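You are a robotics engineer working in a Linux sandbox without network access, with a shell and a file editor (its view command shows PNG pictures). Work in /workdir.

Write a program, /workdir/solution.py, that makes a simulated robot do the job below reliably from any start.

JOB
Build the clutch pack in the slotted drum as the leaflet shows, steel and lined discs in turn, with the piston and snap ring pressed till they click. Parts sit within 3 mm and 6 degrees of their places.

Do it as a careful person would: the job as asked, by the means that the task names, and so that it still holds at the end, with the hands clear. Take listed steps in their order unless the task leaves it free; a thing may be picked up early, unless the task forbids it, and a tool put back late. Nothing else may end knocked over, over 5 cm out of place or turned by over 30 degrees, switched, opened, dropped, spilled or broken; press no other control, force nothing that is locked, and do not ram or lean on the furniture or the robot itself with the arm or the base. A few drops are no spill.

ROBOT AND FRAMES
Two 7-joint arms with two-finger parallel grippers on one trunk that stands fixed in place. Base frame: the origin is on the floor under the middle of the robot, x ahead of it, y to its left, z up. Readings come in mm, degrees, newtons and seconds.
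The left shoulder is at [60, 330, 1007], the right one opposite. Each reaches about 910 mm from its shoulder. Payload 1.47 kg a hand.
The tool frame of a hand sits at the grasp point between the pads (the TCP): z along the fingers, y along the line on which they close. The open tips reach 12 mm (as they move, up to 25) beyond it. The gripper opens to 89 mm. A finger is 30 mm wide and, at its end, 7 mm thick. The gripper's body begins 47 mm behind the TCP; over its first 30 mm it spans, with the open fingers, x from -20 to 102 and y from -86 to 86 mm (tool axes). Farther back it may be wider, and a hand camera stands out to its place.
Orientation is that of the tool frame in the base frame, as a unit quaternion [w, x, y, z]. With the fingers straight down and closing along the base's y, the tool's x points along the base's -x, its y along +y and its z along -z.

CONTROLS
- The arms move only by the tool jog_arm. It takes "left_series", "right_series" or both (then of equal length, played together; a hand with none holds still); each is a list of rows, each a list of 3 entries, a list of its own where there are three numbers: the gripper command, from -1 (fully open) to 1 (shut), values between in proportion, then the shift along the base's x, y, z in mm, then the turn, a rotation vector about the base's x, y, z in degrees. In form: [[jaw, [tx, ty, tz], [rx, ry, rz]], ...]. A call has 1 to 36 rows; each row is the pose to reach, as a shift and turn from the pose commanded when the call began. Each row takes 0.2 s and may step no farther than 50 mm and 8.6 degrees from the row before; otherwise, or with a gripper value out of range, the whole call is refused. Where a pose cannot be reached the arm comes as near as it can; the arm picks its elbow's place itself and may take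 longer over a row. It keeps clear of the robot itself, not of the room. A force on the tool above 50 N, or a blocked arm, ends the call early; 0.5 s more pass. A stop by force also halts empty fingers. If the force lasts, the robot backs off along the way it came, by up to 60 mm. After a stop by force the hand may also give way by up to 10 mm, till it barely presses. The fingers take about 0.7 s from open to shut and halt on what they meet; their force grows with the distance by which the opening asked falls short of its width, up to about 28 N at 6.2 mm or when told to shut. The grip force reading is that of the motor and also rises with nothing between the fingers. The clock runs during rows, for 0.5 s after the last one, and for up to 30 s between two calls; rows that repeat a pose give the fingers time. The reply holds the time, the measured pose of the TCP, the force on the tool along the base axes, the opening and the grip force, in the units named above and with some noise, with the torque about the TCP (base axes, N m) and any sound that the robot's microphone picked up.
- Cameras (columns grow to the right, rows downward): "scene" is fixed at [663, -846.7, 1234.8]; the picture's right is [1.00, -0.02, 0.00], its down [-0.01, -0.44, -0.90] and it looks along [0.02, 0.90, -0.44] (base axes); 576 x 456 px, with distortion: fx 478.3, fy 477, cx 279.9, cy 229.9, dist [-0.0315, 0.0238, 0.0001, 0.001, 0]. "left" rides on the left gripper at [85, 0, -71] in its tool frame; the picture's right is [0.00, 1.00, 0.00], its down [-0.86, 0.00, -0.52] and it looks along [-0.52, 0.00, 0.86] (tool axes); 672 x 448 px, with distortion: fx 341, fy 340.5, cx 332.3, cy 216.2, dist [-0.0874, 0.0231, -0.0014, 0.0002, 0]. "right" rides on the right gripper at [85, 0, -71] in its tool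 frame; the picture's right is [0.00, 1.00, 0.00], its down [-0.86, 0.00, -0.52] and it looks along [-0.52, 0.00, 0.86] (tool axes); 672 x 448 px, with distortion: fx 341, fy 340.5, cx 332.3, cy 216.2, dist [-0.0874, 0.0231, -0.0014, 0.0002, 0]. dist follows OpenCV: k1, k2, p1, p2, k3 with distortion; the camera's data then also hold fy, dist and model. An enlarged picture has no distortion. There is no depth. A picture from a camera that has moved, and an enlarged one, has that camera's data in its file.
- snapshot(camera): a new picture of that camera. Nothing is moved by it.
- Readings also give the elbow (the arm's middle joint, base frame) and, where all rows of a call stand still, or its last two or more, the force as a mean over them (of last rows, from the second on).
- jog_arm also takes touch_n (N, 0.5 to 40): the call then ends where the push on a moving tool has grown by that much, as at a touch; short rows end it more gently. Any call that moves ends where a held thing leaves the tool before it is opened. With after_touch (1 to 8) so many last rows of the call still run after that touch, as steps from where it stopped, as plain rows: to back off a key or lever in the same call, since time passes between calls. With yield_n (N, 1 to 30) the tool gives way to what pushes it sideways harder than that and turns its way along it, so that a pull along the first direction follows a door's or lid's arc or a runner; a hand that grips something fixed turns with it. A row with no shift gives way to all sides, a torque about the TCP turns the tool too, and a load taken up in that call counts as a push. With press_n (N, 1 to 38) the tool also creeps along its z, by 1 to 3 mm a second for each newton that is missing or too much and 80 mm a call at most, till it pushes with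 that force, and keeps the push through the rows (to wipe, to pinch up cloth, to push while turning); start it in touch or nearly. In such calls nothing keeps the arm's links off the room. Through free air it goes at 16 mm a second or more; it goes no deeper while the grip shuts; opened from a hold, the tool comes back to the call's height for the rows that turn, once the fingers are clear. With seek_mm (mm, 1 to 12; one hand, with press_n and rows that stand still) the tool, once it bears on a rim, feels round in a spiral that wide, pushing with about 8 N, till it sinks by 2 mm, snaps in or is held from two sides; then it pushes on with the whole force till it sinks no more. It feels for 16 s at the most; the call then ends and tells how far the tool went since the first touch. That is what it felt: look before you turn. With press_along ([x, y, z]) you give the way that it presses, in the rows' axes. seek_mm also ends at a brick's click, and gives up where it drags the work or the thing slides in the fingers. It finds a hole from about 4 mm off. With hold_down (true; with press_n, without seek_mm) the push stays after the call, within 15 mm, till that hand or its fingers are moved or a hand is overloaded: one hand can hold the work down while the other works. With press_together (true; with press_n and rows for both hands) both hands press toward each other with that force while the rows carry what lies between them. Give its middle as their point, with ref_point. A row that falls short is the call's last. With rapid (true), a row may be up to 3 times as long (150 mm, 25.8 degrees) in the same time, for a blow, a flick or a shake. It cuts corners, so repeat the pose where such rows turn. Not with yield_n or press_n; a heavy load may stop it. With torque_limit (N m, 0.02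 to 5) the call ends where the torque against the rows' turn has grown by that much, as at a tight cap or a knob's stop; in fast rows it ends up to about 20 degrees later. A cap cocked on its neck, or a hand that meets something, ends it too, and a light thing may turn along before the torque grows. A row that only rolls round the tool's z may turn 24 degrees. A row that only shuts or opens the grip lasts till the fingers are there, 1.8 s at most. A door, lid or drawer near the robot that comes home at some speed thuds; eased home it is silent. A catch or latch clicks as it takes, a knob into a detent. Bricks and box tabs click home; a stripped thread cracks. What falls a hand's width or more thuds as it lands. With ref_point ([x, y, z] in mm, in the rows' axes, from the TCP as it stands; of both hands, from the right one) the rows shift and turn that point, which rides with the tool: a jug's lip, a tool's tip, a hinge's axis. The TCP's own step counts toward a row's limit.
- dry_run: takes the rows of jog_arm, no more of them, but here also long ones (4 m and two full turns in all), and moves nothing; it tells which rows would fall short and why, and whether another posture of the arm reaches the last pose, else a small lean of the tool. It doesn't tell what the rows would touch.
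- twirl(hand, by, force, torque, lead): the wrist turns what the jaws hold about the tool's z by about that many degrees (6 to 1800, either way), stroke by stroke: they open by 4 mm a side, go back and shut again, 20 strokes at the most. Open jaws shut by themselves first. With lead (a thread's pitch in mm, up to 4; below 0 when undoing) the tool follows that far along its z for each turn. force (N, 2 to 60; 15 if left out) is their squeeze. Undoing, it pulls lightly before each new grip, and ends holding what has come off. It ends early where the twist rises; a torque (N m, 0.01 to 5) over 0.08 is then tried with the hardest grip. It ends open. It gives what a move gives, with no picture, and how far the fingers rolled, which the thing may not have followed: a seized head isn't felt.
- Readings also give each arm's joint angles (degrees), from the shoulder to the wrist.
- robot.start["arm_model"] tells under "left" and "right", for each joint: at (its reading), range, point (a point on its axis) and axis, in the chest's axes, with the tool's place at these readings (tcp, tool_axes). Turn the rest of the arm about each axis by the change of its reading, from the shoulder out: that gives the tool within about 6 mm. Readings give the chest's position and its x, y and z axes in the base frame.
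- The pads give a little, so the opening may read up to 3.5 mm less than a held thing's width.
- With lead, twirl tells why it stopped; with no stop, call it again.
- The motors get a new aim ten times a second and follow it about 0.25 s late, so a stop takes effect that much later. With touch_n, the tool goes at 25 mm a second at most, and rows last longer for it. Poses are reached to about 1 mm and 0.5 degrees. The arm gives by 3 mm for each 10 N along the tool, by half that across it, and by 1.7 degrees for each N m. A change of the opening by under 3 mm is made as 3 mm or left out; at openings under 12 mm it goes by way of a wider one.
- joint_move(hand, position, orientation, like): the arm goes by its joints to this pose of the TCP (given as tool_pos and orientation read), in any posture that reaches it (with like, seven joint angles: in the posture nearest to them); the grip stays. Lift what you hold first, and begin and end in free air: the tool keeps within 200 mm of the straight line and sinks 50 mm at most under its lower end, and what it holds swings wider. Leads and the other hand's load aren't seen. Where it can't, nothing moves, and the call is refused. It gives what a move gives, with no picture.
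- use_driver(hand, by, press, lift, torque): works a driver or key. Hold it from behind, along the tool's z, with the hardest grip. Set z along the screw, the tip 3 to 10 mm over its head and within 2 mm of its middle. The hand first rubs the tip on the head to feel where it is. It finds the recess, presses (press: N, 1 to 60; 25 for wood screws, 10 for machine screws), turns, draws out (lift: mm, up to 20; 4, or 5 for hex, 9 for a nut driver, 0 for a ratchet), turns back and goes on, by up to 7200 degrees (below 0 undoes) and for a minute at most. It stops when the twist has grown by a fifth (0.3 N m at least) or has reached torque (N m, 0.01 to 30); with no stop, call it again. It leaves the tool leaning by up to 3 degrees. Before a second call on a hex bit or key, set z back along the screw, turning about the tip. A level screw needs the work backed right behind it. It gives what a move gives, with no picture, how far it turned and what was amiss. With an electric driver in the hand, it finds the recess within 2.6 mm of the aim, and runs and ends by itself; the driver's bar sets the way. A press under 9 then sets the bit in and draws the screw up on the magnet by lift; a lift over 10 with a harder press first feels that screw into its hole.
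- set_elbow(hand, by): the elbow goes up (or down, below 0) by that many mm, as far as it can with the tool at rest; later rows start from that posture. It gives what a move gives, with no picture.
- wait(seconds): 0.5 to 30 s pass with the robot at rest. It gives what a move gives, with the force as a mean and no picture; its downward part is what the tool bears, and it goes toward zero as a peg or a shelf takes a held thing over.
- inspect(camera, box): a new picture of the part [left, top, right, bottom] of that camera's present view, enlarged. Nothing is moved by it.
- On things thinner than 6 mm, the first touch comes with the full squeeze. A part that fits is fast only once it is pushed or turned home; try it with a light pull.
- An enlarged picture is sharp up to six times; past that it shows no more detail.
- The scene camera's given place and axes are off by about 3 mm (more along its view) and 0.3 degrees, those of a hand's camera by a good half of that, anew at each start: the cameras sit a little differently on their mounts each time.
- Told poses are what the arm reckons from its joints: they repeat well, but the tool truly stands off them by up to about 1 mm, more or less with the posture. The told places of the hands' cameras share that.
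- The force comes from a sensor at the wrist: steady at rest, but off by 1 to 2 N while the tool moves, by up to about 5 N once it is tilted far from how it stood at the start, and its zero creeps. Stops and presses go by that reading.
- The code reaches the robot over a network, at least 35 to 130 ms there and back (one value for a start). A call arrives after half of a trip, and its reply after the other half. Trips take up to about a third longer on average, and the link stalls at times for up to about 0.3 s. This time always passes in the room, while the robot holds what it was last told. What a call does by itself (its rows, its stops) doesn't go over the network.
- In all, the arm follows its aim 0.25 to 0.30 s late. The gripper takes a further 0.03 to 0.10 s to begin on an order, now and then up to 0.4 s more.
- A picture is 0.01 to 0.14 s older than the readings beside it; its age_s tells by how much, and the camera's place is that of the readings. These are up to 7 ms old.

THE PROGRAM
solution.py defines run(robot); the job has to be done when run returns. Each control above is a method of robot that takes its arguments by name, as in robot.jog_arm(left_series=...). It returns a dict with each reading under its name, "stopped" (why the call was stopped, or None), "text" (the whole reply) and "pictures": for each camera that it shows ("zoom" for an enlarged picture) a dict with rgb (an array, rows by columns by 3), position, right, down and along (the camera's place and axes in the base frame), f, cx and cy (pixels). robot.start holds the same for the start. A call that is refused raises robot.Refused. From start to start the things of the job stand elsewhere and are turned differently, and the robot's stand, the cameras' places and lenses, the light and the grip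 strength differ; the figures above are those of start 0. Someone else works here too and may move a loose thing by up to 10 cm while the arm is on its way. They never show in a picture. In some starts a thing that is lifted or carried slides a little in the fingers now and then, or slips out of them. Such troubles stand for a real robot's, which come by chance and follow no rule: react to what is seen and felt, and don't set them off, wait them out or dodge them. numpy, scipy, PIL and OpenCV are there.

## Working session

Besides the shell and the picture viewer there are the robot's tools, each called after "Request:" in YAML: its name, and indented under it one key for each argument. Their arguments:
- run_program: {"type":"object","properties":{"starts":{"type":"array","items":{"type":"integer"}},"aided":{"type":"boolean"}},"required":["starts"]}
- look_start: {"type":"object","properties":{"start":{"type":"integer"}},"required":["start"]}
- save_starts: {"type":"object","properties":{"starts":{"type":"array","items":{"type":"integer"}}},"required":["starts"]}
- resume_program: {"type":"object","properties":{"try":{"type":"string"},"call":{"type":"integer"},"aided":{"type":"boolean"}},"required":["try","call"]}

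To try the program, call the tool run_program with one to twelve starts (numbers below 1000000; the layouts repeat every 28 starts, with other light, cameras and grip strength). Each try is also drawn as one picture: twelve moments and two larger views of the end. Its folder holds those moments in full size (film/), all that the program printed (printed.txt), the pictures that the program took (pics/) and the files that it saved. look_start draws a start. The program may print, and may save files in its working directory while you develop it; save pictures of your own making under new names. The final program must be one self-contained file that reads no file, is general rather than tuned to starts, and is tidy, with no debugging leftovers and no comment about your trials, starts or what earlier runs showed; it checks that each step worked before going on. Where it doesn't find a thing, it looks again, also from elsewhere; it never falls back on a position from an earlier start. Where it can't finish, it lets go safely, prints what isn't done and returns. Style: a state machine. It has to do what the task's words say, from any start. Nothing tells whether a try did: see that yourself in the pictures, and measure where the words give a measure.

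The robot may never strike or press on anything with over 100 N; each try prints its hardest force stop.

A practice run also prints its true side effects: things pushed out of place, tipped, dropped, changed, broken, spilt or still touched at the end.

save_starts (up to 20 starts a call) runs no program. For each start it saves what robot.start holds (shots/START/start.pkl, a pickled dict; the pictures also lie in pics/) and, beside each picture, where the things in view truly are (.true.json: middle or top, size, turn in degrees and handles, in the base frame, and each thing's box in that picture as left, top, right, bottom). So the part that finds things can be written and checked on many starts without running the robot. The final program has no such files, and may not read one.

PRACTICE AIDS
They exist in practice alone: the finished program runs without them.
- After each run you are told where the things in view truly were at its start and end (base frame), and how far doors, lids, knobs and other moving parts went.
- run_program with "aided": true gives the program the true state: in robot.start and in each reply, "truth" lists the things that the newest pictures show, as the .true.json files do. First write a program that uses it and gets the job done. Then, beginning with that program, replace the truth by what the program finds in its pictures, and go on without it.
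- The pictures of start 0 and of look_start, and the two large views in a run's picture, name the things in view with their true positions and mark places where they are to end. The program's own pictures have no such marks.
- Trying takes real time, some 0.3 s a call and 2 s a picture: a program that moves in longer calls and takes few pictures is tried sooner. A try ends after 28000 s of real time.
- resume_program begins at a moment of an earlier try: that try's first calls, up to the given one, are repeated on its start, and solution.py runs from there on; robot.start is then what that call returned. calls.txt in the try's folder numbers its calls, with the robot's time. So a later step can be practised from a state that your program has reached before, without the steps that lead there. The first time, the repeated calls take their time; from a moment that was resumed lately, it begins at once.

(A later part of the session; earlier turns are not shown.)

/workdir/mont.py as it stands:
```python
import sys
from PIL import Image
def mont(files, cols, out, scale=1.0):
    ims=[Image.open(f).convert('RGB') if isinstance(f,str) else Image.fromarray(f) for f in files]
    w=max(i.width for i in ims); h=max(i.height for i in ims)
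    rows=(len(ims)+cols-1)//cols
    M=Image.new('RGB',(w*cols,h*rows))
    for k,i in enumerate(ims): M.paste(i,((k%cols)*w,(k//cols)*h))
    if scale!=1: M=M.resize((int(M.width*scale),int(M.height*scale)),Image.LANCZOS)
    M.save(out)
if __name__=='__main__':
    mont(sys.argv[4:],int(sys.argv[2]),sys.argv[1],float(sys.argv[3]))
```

Request:
run_program:
  starts: [1,2,3,4,5,6,7,9,10,11,12,13]
  aided: true

```text
start 1: the program ran to its end; ended at 76 s after 71 calls; force stops 0; side effects: none; picture: runs/010_start1/film.png
truly, at the start (base frame, mm): return spring pack middle [590.0, 88.0, 766.0], turned -90.0 degrees; needle thrust race middle [590.0, 8.0, 764.0], turned -90.0 degrees; lugged steel disc middle [620.0, 200.0, 763.0], turned -57.0 degrees; lined disc middle [627.0, -90.0, 763.0], turned -91.0 degrees; lugged steel disc middle [765.0, 186.0, 763.0], turned -62.0 degrees; lined disc middle [753.0, -119.0, 763.0], turned -93.0 degrees; lugged steel disc middle [619.0, 330.0, 770.0], turned -55.0 degrees; lined disc middle [619.0, -204.0, 763.0], turned -88.0 degrees; lugged steel disc middle [755.0, 330.0, 763.0], turned -62.0 degrees; lined disc middle [753.0, -240.0, 763.0], turned -96.0 degrees; thick backing disc middle [602.0, 477.0, 762.0], turned -58.0 degrees; splined hub middle [750.0, -393.0, 778.0], turned 28.0 degrees; apply piston middle [576.0, 328.0, 770.0], turned 151.0 degrees; snap ring middle [617.0, -322.0, 760.0], turned -91.0 degrees; slotted drum middle [745.0, 50.0, 791.0], turned -90.0 degrees
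truly, at the end (base frame, mm): return spring pack middle [590.0, 88.0, 766.0], turned -90.0 degrees; needle thrust race middle [590.0, 8.0, 764.0], turned -90.0 degrees; lugged steel disc middle [620.0, 200.0, 763.0], turned -57.0 degrees; lined disc middle [627.0, -90.0, 763.0], turned -91.0 degrees; lugged steel disc middle [765.0, 186.0, 763.0], turned -62.0 degrees; lined disc middle [753.0, -119.0, 763.0], turned -93.0 degrees; lugged steel disc middle [619.0, 330.0, 770.0], turned -55.0 degrees; lined disc middle [619.0, -204.0, 763.0], turned -88.0 degrees; lugged steel disc middle [755.0, 330.0, 763.0], turned -62.0 degrees; lined disc middle [753.0, -240.0, 763.0], turned -96.0 degrees; thick backing disc middle [602.0, 477.0, 762.0], turned -58.0 degrees; splined hub middle [750.0, -393.0, 778.0], turned 28.0 degrees; apply piston middle [576.0, 328.0, 770.0], turned 151.0 degrees; snap ring middle [617.0, -322.0, 760.0], turned -91.0 degrees; slotted drum middle [745.0, 50.0, 791.0], turned -90.0 degrees

start 2: the program ran to its end; ended at 76 s after 68 calls; force stops 0; side effects: none; picture: runs/010_start2/film.png
truly, at the start (base frame, mm): return spring pack middle [585.0, -20.0, 766.0], turned -93.0 degrees; needle thrust race middle [590.0, -92.0, 764.0], turned -90.0 degrees; lugged steel disc middle [620.0, 100.0, 763.0], turned -57.0 degrees; lined disc middle [617.0, -204.0, 763.0], turned -87.0 degrees; lugged steel disc middle [769.0, 87.0, 763.0], turned -64.0 degrees; lined disc middle [759.0, -211.0, 763.0], turned -96.0 degrees; lugged steel disc middle [620.0, 230.0, 763.0], turned -54.0 degrees; lined disc middle [619.0, -339.0, 763.0], turned -87.0 degrees; lugged steel disc middle [755.0, 230.0, 763.0],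 turned -62.0 degrees; lined disc middle [756.0, -329.0, 763.0], turned -92.0 degrees; thick backing disc middle [619.0, 374.0, 764.0], turned -73.0 degrees; splined hub middle [646.0, -438.0, 781.0], turned 179.0 degrees; apply piston middle [733.0, 304.0, 772.0], turned -41.0 degrees; snap ring middle [620.0, -460.0, 763.0], turned -90.0 degrees; slotted drum middle [745.0, -50.0, 791.0], turned -90.0 degrees
truly, at the end (base frame, mm): return spring pack middle [585.0, -20.0, 766.0], turned -93.0 degrees; needle thrust race middle [590.0, -92.0, 764.0], turned -90.0 degrees; lugged steel disc middle [620.0, 100.0, 763.0], turned -57.0 degrees; lined disc middle [617.0, -204.0, 763.0], turned -87.0 degrees; lugged steel disc middle [769.0, 87.0, 763.0], turned -64.0 degrees; lined disc middle [759.0, -211.0, 763.0], turned -96.0 degrees; lugged steel disc middle [620.0, 230.0, 763.0], turned -54.0 degrees; lined disc middle [619.0, -339.0, 763.0], turned -87.0 degrees; lugged steel disc middle [755.0, 230.0, 763.0], turned -62.0 degrees; lined disc middle [756.0, -329.0, 763.0], turned -92.0 degrees; thick backing disc middle [619.0, 374.0, 764.0], turned -73.0 degrees; splined hub middle [646.0, -438.0, 781.0], turned 179.0 degrees; apply piston middle [733.0, 304.0, 772.0], turned -41.0 degrees; snap ring middle [620.0, -460.0, 763.0], turned -90.0 degrees

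start 3: the program ran to its end; ended at 75 s after 68 calls; force stops 0; side effects: none; picture: runs/010_start3/film.png
truly, at the start (base frame, mm): return spring pack middle [583.0, -12.0, 766.0], turned -91.0 degrees; needle thrust race middle [590.0, -92.0, 764.0], turned -90.0 degrees; lugged steel disc middle [620.0, 100.0, 763.0], turned -57.0 degrees; lined disc middle [620.0, -192.0, 763.0], turned -89.0 degrees; lugged steel disc middle [756.0, 86.0, 763.0], turned -64.0 degrees; lined disc middle [751.0, -218.0, 763.0], turned -95.0 degrees; lugged steel disc middle [620.0, 230.0, 763.0], turned -54.0 degrees; lined disc middle [620.0, -330.0, 763.0], turned -84.0 degrees; lugged steel disc middle [755.0, 230.0, 763.0], turned -62.0 degrees; lined disc middle [755.0, -330.0, 763.0], turned -92.0 degrees; thick backing disc middle [619.0, 359.0, 764.0], turned -60.0 degrees; splined hub middle [691.0, -425.0, 770.0], turned -113.0 degrees; apply piston middle [708.0, 385.0, 769.0], turned 135.0 degrees; snap ring middle [617.0, -444.0, 763.0], turned -89.0 degrees; slotted drum middle [745.0, -50.0, 791.0], turned -90.0 degrees
truly, at the end (base frame, mm): return spring pack middle [583.0, -12.0, 766.0], turned -91.0 degrees; needle thrust race middle [590.0, -92.0, 764.0], turned -90.0 degrees; lugged steel disc middle [620.0, 100.0, 763.0], turned -57.0 degrees; lined disc middle [620.0, -192.0, 763.0], turned -89.0 degrees; lugged steel disc middle [756.0, 86.0, 763.0], turned -64.0 degrees; lined disc middle [751.0, -218.0, 763.0], turned -95.0 degrees; lugged steel disc middle [620.0, 230.0, 763.0], turned -54.0 degrees; lined disc middle [620.0, -330.0, 763.0], turned -84.0 degrees; lugged steel disc middle [755.0, 230.0, 763.0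], turned -62.0 degrees; lined disc middle [755.0, -330.0, 763.0], turned -92.0 degrees; thick backing disc middle [619.0, 359.0, 764.0], turned -60.0 degrees; splined hub middle [691.0, -425.0, 770.0], turned -113.0 degrees; apply piston middle [708.0, 385.0, 769.0], turned 135.0 degrees; snap ring middle [617.0, -444.0, 763.0], turned -89.0 degrees

start 4: the program ran to its end; ended at 76 s after 68 calls; force stops 0; side effects: none; picture: runs/010_start4/film.png
truly, at the start (base frame, mm): return spring pack middle [590.0, -12.0, 766.0], turned -90.0 degrees; needle thrust race middle [590.0, -92.0, 764.0], turned -90.0 degrees; lugged steel disc middle [620.0, 100.0, 763.0], turned -57.0 degrees; lined disc middle [620.0, -200.0, 763.0], turned -87.0 degrees; lugged steel disc middle [777.0, 81.0, 761.0], turned -62.0 degrees; lined disc middle [753.0, -212.0, 763.0], turned -90.0 degrees; lugged steel disc middle [620.0, 228.0, 763.0], turned -52.0 degrees; lined disc middle [624.0, -346.0, 763.0], turned -83.0 degrees; lugged steel disc middle [772.0, 239.0, 763.0], turned -62.0 degrees; lined disc middle [757.0, -354.0, 763.0], turned -94.0 degrees; thick backing disc middle [633.0, 370.0, 764.0], turned -65.0 degrees; splined hub middle [628.0, -192.0, 781.0], turned -172.0 degrees; apply piston middle [651.0, 255.0, 773.0], turned 13.0 degrees; snap ring middle [612.0, -459.0, 763.0], turned -89.0 degrees; slotted drum middle [745.0, -50.0, 791.0], turned -90.0 degrees
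truly, at the end (base frame, mm): return spring pack middle [590.0, -12.0, 766.0], turned -90.0 degrees; needle thrust race middle [590.0, -92.0, 764.0], turned -90.0 degrees; lugged steel disc middle [620.0, 100.0, 763.0], turned -57.0 degrees; lined disc middle [620.0, -200.0, 763.0], turned -87.0 degrees; lugged steel disc middle [777.0, 81.0, 761.0], turned -62.0 degrees; lined disc middle [753.0, -212.0, 763.0], turned -90.0 degrees; lugged steel disc middle [620.0, 228.0, 763.0], turned -52.0 degrees; lined disc middle [624.0, -346.0, 763.0], turned -83.0 degrees; lugged steel disc middle [772.0, 239.0, 763.0], turned -62.0 degrees; lined disc middle [757.0, -354.0, 763.0], turned -94.0 degrees; thick backing disc middle [633.0, 370.0, 764.0], turned -65.0 degrees; splined hub middle [628.0, -192.0, 781.0], turned -172.0 degrees; apply piston middle [651.0, 255.0, 773.0], turned 13.0 degrees; snap ring middle [612.0, -459.0, 763.0], turned -89.0 degrees

start 5: the program ran to its end; ended at 73 s after 68 calls; force stops 0; side effects: none; picture: runs/010_start5/film.png
truly, at the start (base frame, mm): return spring pack middle [590.0, 36.0, 766.0], turned -94.0 degrees; needle thrust race middle [590.0, -42.0, 764.0], turned -90.0 degrees; lugged steel disc middle [620.0, 150.0, 763.0], turned -57.0 degrees; lined disc middle [624.0, -160.0, 763.0], turned -92.0 degrees; lugged steel disc middle [773.0, 131.0, 761.0], turned -61.0 degrees; lined disc middle [755.0, -150.0, 763.0], turned -95.0 degrees; lugged steel disc middle [618.0, 279.0, 763.0], turned -53.0 degrees; lined disc middle [619.0, -272.0, 763.0], turned -90.0 degrees; lugged steel disc middle [755.0, 280.0, 763.0], turned -62.0 degrees; lined disc middle [750.0, -313.0, 762.0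], turned -99.0 degrees; thick backing disc middle [621.0, 426.0, 764.0], turned -60.0 degrees; splined hub middle [625.0, -471.0, 775.0], turned -111.0 degrees; apply piston middle [630.0, 271.0, 773.0], turned -159.0 degrees; snap ring middle [622.0, -423.0, 773.0], turned -90.0 degrees; slotted drum middle [745.0, 0.0, 791.0], turned -90.0 degrees
truly, at the end (base frame, mm): return spring pack middle [590.0, 36.0, 766.0], turned -94.0 degrees; needle thrust race middle [590.0, -42.0, 764.0], turned -90.0 degrees; lugged steel disc middle [620.0, 150.0, 763.0], turned -57.0 degrees; lined disc middle [624.0, -160.0, 763.0], turned -92.0 degrees; lugged steel disc middle [773.0, 131.0, 761.0], turned -61.0 degrees; lined disc middle [755.0, -150.0, 763.0], turned -95.0 degrees; lugged steel disc middle [618.0, 279.0, 763.0], turned -53.0 degrees; lined disc middle [619.0, -272.0, 763.0], turned -90.0 degrees; lugged steel disc middle [755.0, 280.0, 763.0], turned -62.0 degrees; lined disc middle [750.0, -313.0, 762.0], turned -99.0 degrees; thick backing disc middle [621.0, 426.0, 764.0], turned -60.0 degrees; splined hub middle [625.0, -471.0, 775.0], turned -111.0 degrees; apply piston middle [630.0, 271.0, 773.0], turned -159.0 degrees; snap ring middle [622.0, -423.0, 773.0], turned -90.0 degrees

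start 6: the program ran to its end; ended at 78 s after 68 calls; force stops 0; side effects: none; picture: runs/010_start6/film.png
truly, at the start (base frame, mm): return spring pack middle [590.0, -12.0, 766.0], turned -90.0 degrees; needle thrust race middle [590.0, -92.0, 764.0], turned -90.0 degrees; lugged steel disc middle [619.0, 101.0, 763.0], turned -58.0 degrees; lined disc middle [620.0, -200.0, 763.0], turned -87.0 degrees; lugged steel disc middle [774.0, 86.0, 761.0], turned -68.0 degrees; lined disc middle [755.0, -200.0, 763.0], turned -95.0 degrees; lugged steel disc middle [622.0, 227.0, 763.0], turned -51.0 degrees; lined disc middle [613.0, -337.0, 763.0], turned -86.0 degrees; lugged steel disc middle [755.0, 230.0, 763.0], turned -62.0 degrees; lined disc middle [754.0, -338.0, 763.0], turned -87.0 degrees; thick backing disc middle [628.0, 372.0, 764.0], turned -58.0 degrees; splined hub middle [746.0, -447.0, 778.0], turned -140.0 degrees; apply piston middle [627.0, 277.0, 772.0], turned 149.0 degrees; snap ring middle [619.0, -467.0, 763.0], turned -84.0 degrees; slotted drum middle [745.0, -50.0, 791.0], turned -90.0 degrees
truly, at the end (base frame, mm): return spring pack middle [590.0, -12.0, 766.0], turned -90.0 degrees; needle thrust race middle [590.0, -92.0, 764.0], turned -90.0 degrees; lugged steel disc middle [619.0, 101.0, 763.0], turned -58.0 degrees; lined disc middle [620.0, -200.0, 763.0], turned -87.0 degrees; lugged steel disc middle [774.0, 86.0, 761.0], turned -68.0 degrees; lined disc middle [755.0, -200.0, 763.0], turned -95.0 degrees; lugged steel disc middle [622.0, 227.0, 763.0], turned -51.0 degrees; lined disc middle [613.0, -337.0, 763.0], turned -86.0 degrees; lugged steel disc middle [755.0, 230.0, 763.0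], turned -62.0 degrees; lined disc middle [754.0, -338.0, 763.0], turned -87.0 degrees; thick backing disc middle [628.0, 372.0, 764.0], turned -58.0 degrees; splined hub middle [746.0, -447.0, 778.0], turned -140.0 degrees; apply piston middle [627.0, 277.0, 772.0], turned 149.0 degrees; snap ring middle [619.0, -467.0, 763.0], turned -84.0 degrees

start 7: the program ran to its end; ended at 72 s after 68 calls; force stops 0; side effects: none; picture: runs/010_start7/film.png
truly, at the start (base frame, mm): return spring pack middle [595.0, -14.0, 766.0], turned -87.0 degrees; needle thrust race middle [590.0, -92.0, 764.0], turned -90.0 degrees; lugged steel disc middle [620.0, 100.0, 763.0], turned -58.0 degrees; lined disc middle [620.0, -200.0, 763.0], turned -87.0 degrees; lugged steel disc middle [755.0, 100.0, 763.0], turned -65.0 degrees; lined disc middle [758.0, -203.0, 763.0], turned -98.0 degrees; lugged steel disc middle [620.0, 230.0, 763.0], turned -54.0 degrees; lined disc middle [625.0, -339.0, 763.0], turned -84.0 degrees; lugged steel disc middle [755.0, 230.0, 763.0], turned -62.0 degrees; lined disc middle [755.0, -330.0, 763.0], turned -87.0 degrees; thick backing disc middle [636.0, 380.0, 763.0], turned -63.0 degrees; splined hub middle [691.0, -267.0, 770.0], turned 134.0 degrees; apply piston middle [588.0, 112.0, 773.0], turned 26.0 degrees; snap ring middle [620.0, -454.0, 763.0], turned -97.0 degrees
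truly, at the end (base frame, mm): return spring pack middle [595.0, -14.0, 766.0], turned -87.0 degrees; needle thrust race middle [590.0, -92.0, 764.0], turned -90.0 degrees; lugged steel disc middle [620.0, 100.0, 763.0], turned -58.0 degrees; lined disc middle [620.0, -200.0, 763.0], turned -87.0 degrees; lugged steel disc middle [755.0, 100.0, 763.0], turned -65.0 degrees; lined disc middle [758.0, -203.0, 763.0], turned -98.0 degrees; lugged steel disc middle [620.0, 230.0, 763.0], turned -54.0 degrees; lined disc middle [625.0, -339.0, 763.0], turned -84.0 degrees; lugged steel disc middle [755.0, 230.0, 763.0], turned -62.0 degrees; lined disc middle [755.0, -330.0, 763.0], turned -87.0 degrees; thick backing disc middle [636.0, 380.0, 763.0], turned -63.0 degrees; splined hub middle [691.0, -267.0, 770.0], turned 134.0 degrees; apply piston middle [588.0, 112.0, 773.0], turned 26.0 degrees; snap ring middle [620.0, -454.0, 763.0], turned -97.0 degrees

start 9: the program ran to its end; ended at 77 s after 68 calls; force stops 0; side effects: none; picture: runs/010_start9/film.png
truly, at the start (base frame, mm): return spring pack middle [590.0, -21.0, 766.0], turned -90.0 degrees; needle thrust race middle [590.0, -92.0, 764.0], turned -90.0 degrees; lugged steel disc middle [603.0, 101.0, 763.0], turned -57.0 degrees; lined disc middle [620.0, -200.0, 763.0], turned -87.0 degrees; lugged steel disc middle [745.0, 124.0, 762.0], turned -82.0 degrees; lined disc middle [757.0, -210.0, 763.0], turned -101.0 degrees; lugged steel disc middle [620.0, 230.0, 763.0], turned -54.0 degrees; lined disc middle [628.0, -336.0, 763.0], turned -83.0 degrees; lugged steel disc middle [767.0, 273.0, 764.0], turned -61.0 degrees; lined disc middle [747.0, -327.0, 763.0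], turned -89.0 degrees; thick backing disc middle [620.0, 360.0, 764.0], turned -60.0 degrees; splined hub middle [760.0, -459.0, 778.0], turned 18.0 degrees; apply piston middle [857.0, 282.0, 762.0], turned -160.0 degrees; snap ring middle [622.0, -458.0, 763.0], turned -93.0 degrees
truly, at the end (base frame, mm): return spring pack middle [590.0, -21.0, 766.0], turned -90.0 degrees; needle thrust race middle [590.0, -92.0, 764.0], turned -90.0 degrees; lugged steel disc middle [603.0, 101.0, 763.0], turned -57.0 degrees; lined disc middle [620.0, -200.0, 763.0], turned -87.0 degrees; lugged steel disc middle [745.0, 124.0, 762.0], turned -82.0 degrees; lined disc middle [757.0, -210.0, 763.0], turned -101.0 degrees; lugged steel disc middle [620.0, 230.0, 763.0], turned -54.0 degrees; lined disc middle [628.0, -336.0, 763.0], turned -83.0 degrees; lugged steel disc middle [767.0, 273.0, 764.0], turned -61.0 degrees; lined disc middle [747.0, -327.0, 763.0], turned -89.0 degrees; thick backing disc middle [620.0, 360.0, 764.0], turned -60.0 degrees; splined hub middle [760.0, -459.0, 778.0], turned 18.0 degrees; apply piston middle [857.0, 282.0, 762.0], turned -160.0 degrees; snap ring middle [622.0, -458.0, 763.0], turned -93.0 degrees

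start 10: the program ran to its end; ended at 83 s after 68 calls; force stops 0; side effects: none; picture: runs/010_start10/film.png
truly, at the start (base frame, mm): return spring pack middle [597.0, -16.0, 766.0], turned -93.0 degrees; needle thrust race middle [588.0, -88.0, 764.0], turned -89.0 degrees; lugged steel disc middle [620.0, 100.0, 763.0], turned -57.0 degrees; lined disc middle [616.0, -215.0, 763.0], turned -91.0 degrees; lugged steel disc middle [768.0, 84.0, 762.0], turned -67.0 degrees; lined disc middle [751.0, -196.0, 763.0], turned -92.0 degrees; lugged steel disc middle [620.0, 230.0, 763.0], turned -54.0 degrees; lined disc middle [617.0, -325.0, 763.0], turned -85.0 degrees; lugged steel disc middle [755.0, 230.0, 763.0], turned -62.0 degrees; lined disc middle [761.0, -332.0, 763.0], turned -101.0 degrees; thick backing disc middle [599.0, 362.0, 764.0], turned -60.0 degrees; splined hub middle [688.0, -343.0, 770.0], turned -36.0 degrees; apply piston middle [786.0, 315.0, 772.0], turned 91.0 degrees; snap ring middle [628.0, -476.0, 762.0], turned -90.0 degrees
truly, at the end (base frame, mm): return spring pack middle [597.0, -16.0, 766.0], turned -93.0 degrees; needle thrust race middle [588.0, -88.0, 764.0], turned -89.0 degrees; lugged steel disc middle [620.0, 100.0, 763.0], turned -57.0 degrees; lined disc middle [616.0, -215.0, 763.0], turned -91.0 degrees; lugged steel disc middle [768.0, 84.0, 762.0], turned -67.0 degrees; lined disc middle [751.0, -196.0, 763.0], turned -92.0 degrees; lugged steel disc middle [620.0, 230.0, 763.0], turned -54.0 degrees; lined disc middle [617.0, -325.0, 763.0], turned -85.0 degrees; lugged steel disc middle [755.0, 230.0, 763.0], turned -62.0 degrees; lined disc middle [761.0, -332.0, 763.0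], turned -101.0 degrees; thick backing disc middle [599.0, 362.0, 764.0], turned -60.0 degrees; splined hub middle [688.0, -343.0, 770.0], turned -36.0 degrees; apply piston middle [786.0, 315.0, 772.0], turned 91.0 degrees; snap ring middle [628.0, -476.0, 762.0], turned -90.0 degrees

start 11: the program ran to its end; ended at 82 s after 68 calls; force stops 0; side effects: none; picture: runs/010_start11/film.png
truly, at the start (base frame, mm): return spring pack middle [593.0, -18.0, 766.0], turned -88.0 degrees; needle thrust race middle [589.0, -86.0, 764.0], turned -88.0 degrees; lugged steel disc middle [620.0, 100.0, 763.0], turned -57.0 degrees; lined disc middle [627.0, -215.0, 763.0], turned -84.0 degrees; lugged steel disc middle [755.0, 98.0, 763.0], turned -67.0 degrees; lined disc middle [752.0, -199.0, 763.0], turned -88.0 degrees; lugged steel disc middle [620.0, 230.0, 763.0], turned -54.0 degrees; lined disc middle [619.0, -329.0, 763.0], turned -86.0 degrees; lugged steel disc middle [755.0, 230.0, 763.0], turned -62.0 degrees; lined disc middle [752.0, -326.0, 763.0], turned -94.0 degrees; thick backing disc middle [706.0, 368.0, 762.0], turned -54.0 degrees; splined hub middle [808.0, -395.0, 770.0], turned 118.0 degrees; apply piston middle [719.0, 171.0, 773.0], turned 169.0 degrees; snap ring middle [612.0, -437.0, 762.0], turned -92.0 degrees
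truly, at the end (base frame, mm): return spring pack middle [593.0, -18.0, 766.0], turned -88.0 degrees; needle thrust race middle [589.0, -86.0, 764.0], turned -88.0 degrees; lugged steel disc middle [620.0, 100.0, 763.0], turned -57.0 degrees; lined disc middle [627.0, -215.0, 763.0], turned -84.0 degrees; lugged steel disc middle [755.0, 98.0, 763.0], turned -67.0 degrees; lined disc middle [752.0, -199.0, 763.0], turned -88.0 degrees; lugged steel disc middle [620.0, 230.0, 763.0], turned -54.0 degrees; lined disc middle [619.0, -329.0, 763.0], turned -86.0 degrees; lugged steel disc middle [755.0, 230.0, 763.0], turned -62.0 degrees; lined disc middle [752.0, -326.0, 763.0], turned -94.0 degrees; thick backing disc middle [706.0, 368.0, 762.0], turned -54.0 degrees; splined hub middle [808.0, -395.0, 770.0], turned 118.0 degrees; apply piston middle [719.0, 171.0, 773.0], turned 169.0 degrees; snap ring middle [612.0, -437.0, 762.0], turned -92.0 degrees

start 12: the program ran to its end; ended at 76 s after 68 calls; force stops 0; side effects: none; picture: runs/010_start12/film.png
truly, at the start (base frame, mm): return spring pack middle [593.0, -28.0, 766.0], turned -94.0 degrees; needle thrust race middle [590.0, -92.0, 764.0], turned -90.0 degrees; lugged steel disc middle [620.0, 100.0, 763.0], turned -57.0 degrees; lined disc middle [619.0, -199.0, 773.0], turned -84.0 degrees; lugged steel disc middle [755.0, 100.0, 763.0], turned -65.0 degrees; lined disc middle [752.0, -189.0, 763.0], turned -93.0 degrees; lugged steel disc middle [618.0, 238.0, 763.0], turned -41.0 degrees; lined disc middle [617.0, -328.0, 763.0], turned -87.0 degrees; lugged steel disc middle [755.0, 230.0, 763.0], turned -62.0 degrees; lined disc middle [754.0, -311.0,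 763.0], turned -92.0 degrees; thick backing disc middle [604.0, 367.0, 764.0], turned -54.0 degrees; splined hub middle [571.0, -213.0, 775.0], turned -83.0 degrees; apply piston middle [590.0, 246.0, 773.0], turned -65.0 degrees; snap ring middle [673.0, -444.0, 760.0], turned -85.0 degrees
truly, at the end (base frame, mm): return spring pack middle [593.0, -28.0, 766.0], turned -94.0 degrees; needle thrust race middle [590.0, -92.0, 764.0], turned -90.0 degrees; lugged steel disc middle [620.0, 100.0, 763.0], turned -57.0 degrees; lined disc middle [619.0, -199.0, 773.0], turned -84.0 degrees; lugged steel disc middle [755.0, 100.0, 763.0], turned -65.0 degrees; lined disc middle [752.0, -189.0, 763.0], turned -93.0 degrees; lugged steel disc middle [618.0, 238.0, 763.0], turned -41.0 degrees; lined disc middle [617.0, -328.0, 763.0], turned -87.0 degrees; lugged steel disc middle [755.0, 230.0, 763.0], turned -62.0 degrees; lined disc middle [754.0, -311.0, 763.0], turned -92.0 degrees; thick backing disc middle [604.0, 367.0, 764.0], turned -54.0 degrees; splined hub middle [571.0, -213.0, 775.0], turned -83.0 degrees; apply piston middle [590.0, 246.0, 773.0], turned -65.0 degrees; snap ring middle [673.0, -444.0, 760.0], turned -85.0 degrees

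start 13: the program ran to its end; ended at 78 s after 68 calls; force stops 0; side effects: none; picture: runs/010_start13/film.png
truly, at the start (base frame, mm): return spring pack middle [590.0, -12.0, 766.0], turned -90.0 degrees; needle thrust race middle [590.0, -92.0, 764.0], turned -90.0 degrees; lugged steel disc middle [599.0, 99.0, 763.0], turned -61.0 degrees; lined disc middle [618.0, -207.0, 763.0], turned -81.0 degrees; lugged steel disc middle [764.0, 86.0, 763.0], turned -63.0 degrees; lined disc middle [759.0, -204.0, 763.0], turned -91.0 degrees; lugged steel disc middle [620.0, 230.0, 763.0], turned -54.0 degrees; lined disc middle [625.0, -318.0, 763.0], turned -93.0 degrees; lugged steel disc middle [755.0, 230.0, 763.0], turned -62.0 degrees; lined disc middle [755.0, -341.0, 763.0], turned -92.0 degrees; thick backing disc middle [603.0, 362.0, 764.0], turned -49.0 degrees; splined hub middle [759.0, -557.0, 766.0], turned 89.0 degrees; apply piston middle [754.0, 245.0, 773.0], turned -164.0 degrees; snap ring middle [624.0, -466.0, 763.0], turned -88.0 degrees; slotted drum middle [745.0, -50.0, 791.0], turned -90.0 degrees
truly, at the end (base frame, mm): return spring pack middle [590.0, -12.0, 766.0], turned -90.0 degrees; needle thrust race middle [590.0, -92.0, 764.0], turned -90.0 degrees; lugged steel disc middle [599.0, 99.0, 763.0], turned -61.0 degrees; lined disc middle [618.0, -207.0, 763.0], turned -81.0 degrees; lugged steel disc middle [764.0, 86.0, 763.0], turned -63.0 degrees; lined disc middle [759.0, -204.0, 763.0], turned -91.0 degrees; lugged steel disc middle [620.0, 230.0, 763.0], turned -54.0 degrees; lined disc middle [625.0, -318.0, 763.0], turned -93.0 degrees; lugged steel disc middle [755.0, 230.0, 763.0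], turned -62.0 degrees; lined disc middle [755.0, -341.0, 763.0], turned -92.0 degrees; thick backing disc middle [603.0, 362.0, 764.0], turned -49.0 degrees; splined hub middle [759.0, -557.0, 766.0], turned 89.0 degrees; apply piston middle [754.0, 245.0, 773.0], turned -164.0 degrees; snap ring middle [624.0, -466.0, 763.0], turned -88.0 degrees
```

```bash
cd /workdir; ls runs; tail -3 runs/010_start1/log.txt; python3 mont.py tmp/a.png 3 0.85 runs/010_start{1,9}/sv_left{0,1,2}.png runs/010_start12/sv_right{0,1,2}.png
```

```text
002_start0
003_start0
004_start0
005_start0
006_start0
007_start0
008_start0
009_start1
009_start2
009_start5
009_start8
010_start1
010_start10
010_start11
010_start12
010_start13
010_start2
010_start3
010_start4
010_start5
010_start6
010_start7
010_start9
 left t 75.5 [639.7, 100.4, 1050.7] F [0.1, 0.7, 0.2] M [-0.04, 0.0, -0.09] w 40.0 g 0.0 {}
[{'name': 'leaflet', 'centre': [1002.0, -76.0, 883.0], 'size': [420.0, 193.0, 265.0], 'yaw': -87.0, 'tilt': 0, 'foot_top_z': [750.0, 1015.0]}]
69.68109941482544
```

View /workdir/tmp/a.png

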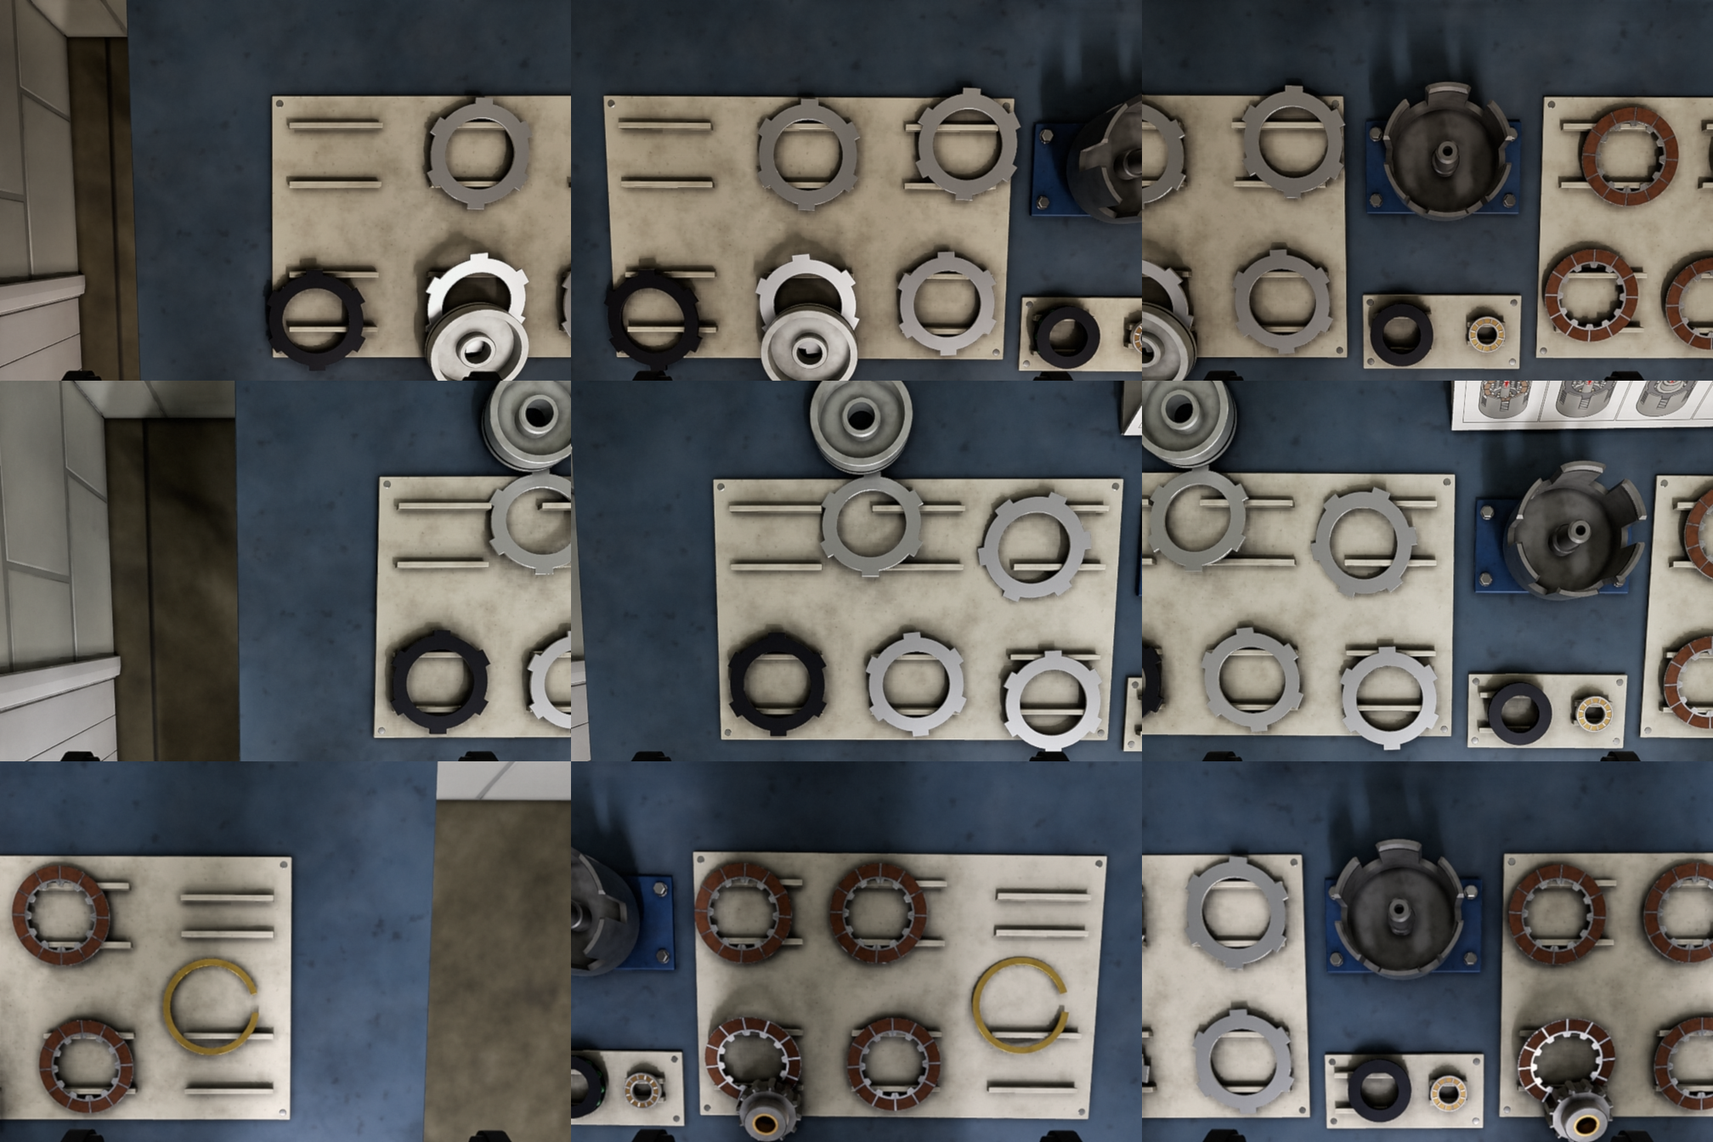

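```bash
cd /workdir; python3 - <<'EOF'
import sys; sys.path.insert(0,'dev')
from meas import *
z=cv2.imread('runs/002_start0/pics/006_zoom.png')[...,::-1]
# rectify the 'from above' cell by its frame corners
src=np.float32([[287,86],[489,229],[335,444],[161,277]]); dst=np.float32([[0,0],[600,0],[600,660],[0,660]])
w=cv2.warpPerspective(z,cv2.getPerspectiveTransform(src,dst),(600,660),flags=cv2.INTER_CUBIC)
w=np.clip(255*(w/255.)**.7,0,255).astype(np.uint8)
mont([w,'runs/010_start1/leafz.png','runs/010_start1/fing_left.png','runs/010_start9/fing_right.png'],2,'tmp/a.png')
EOF
```

```text
(no output)
```

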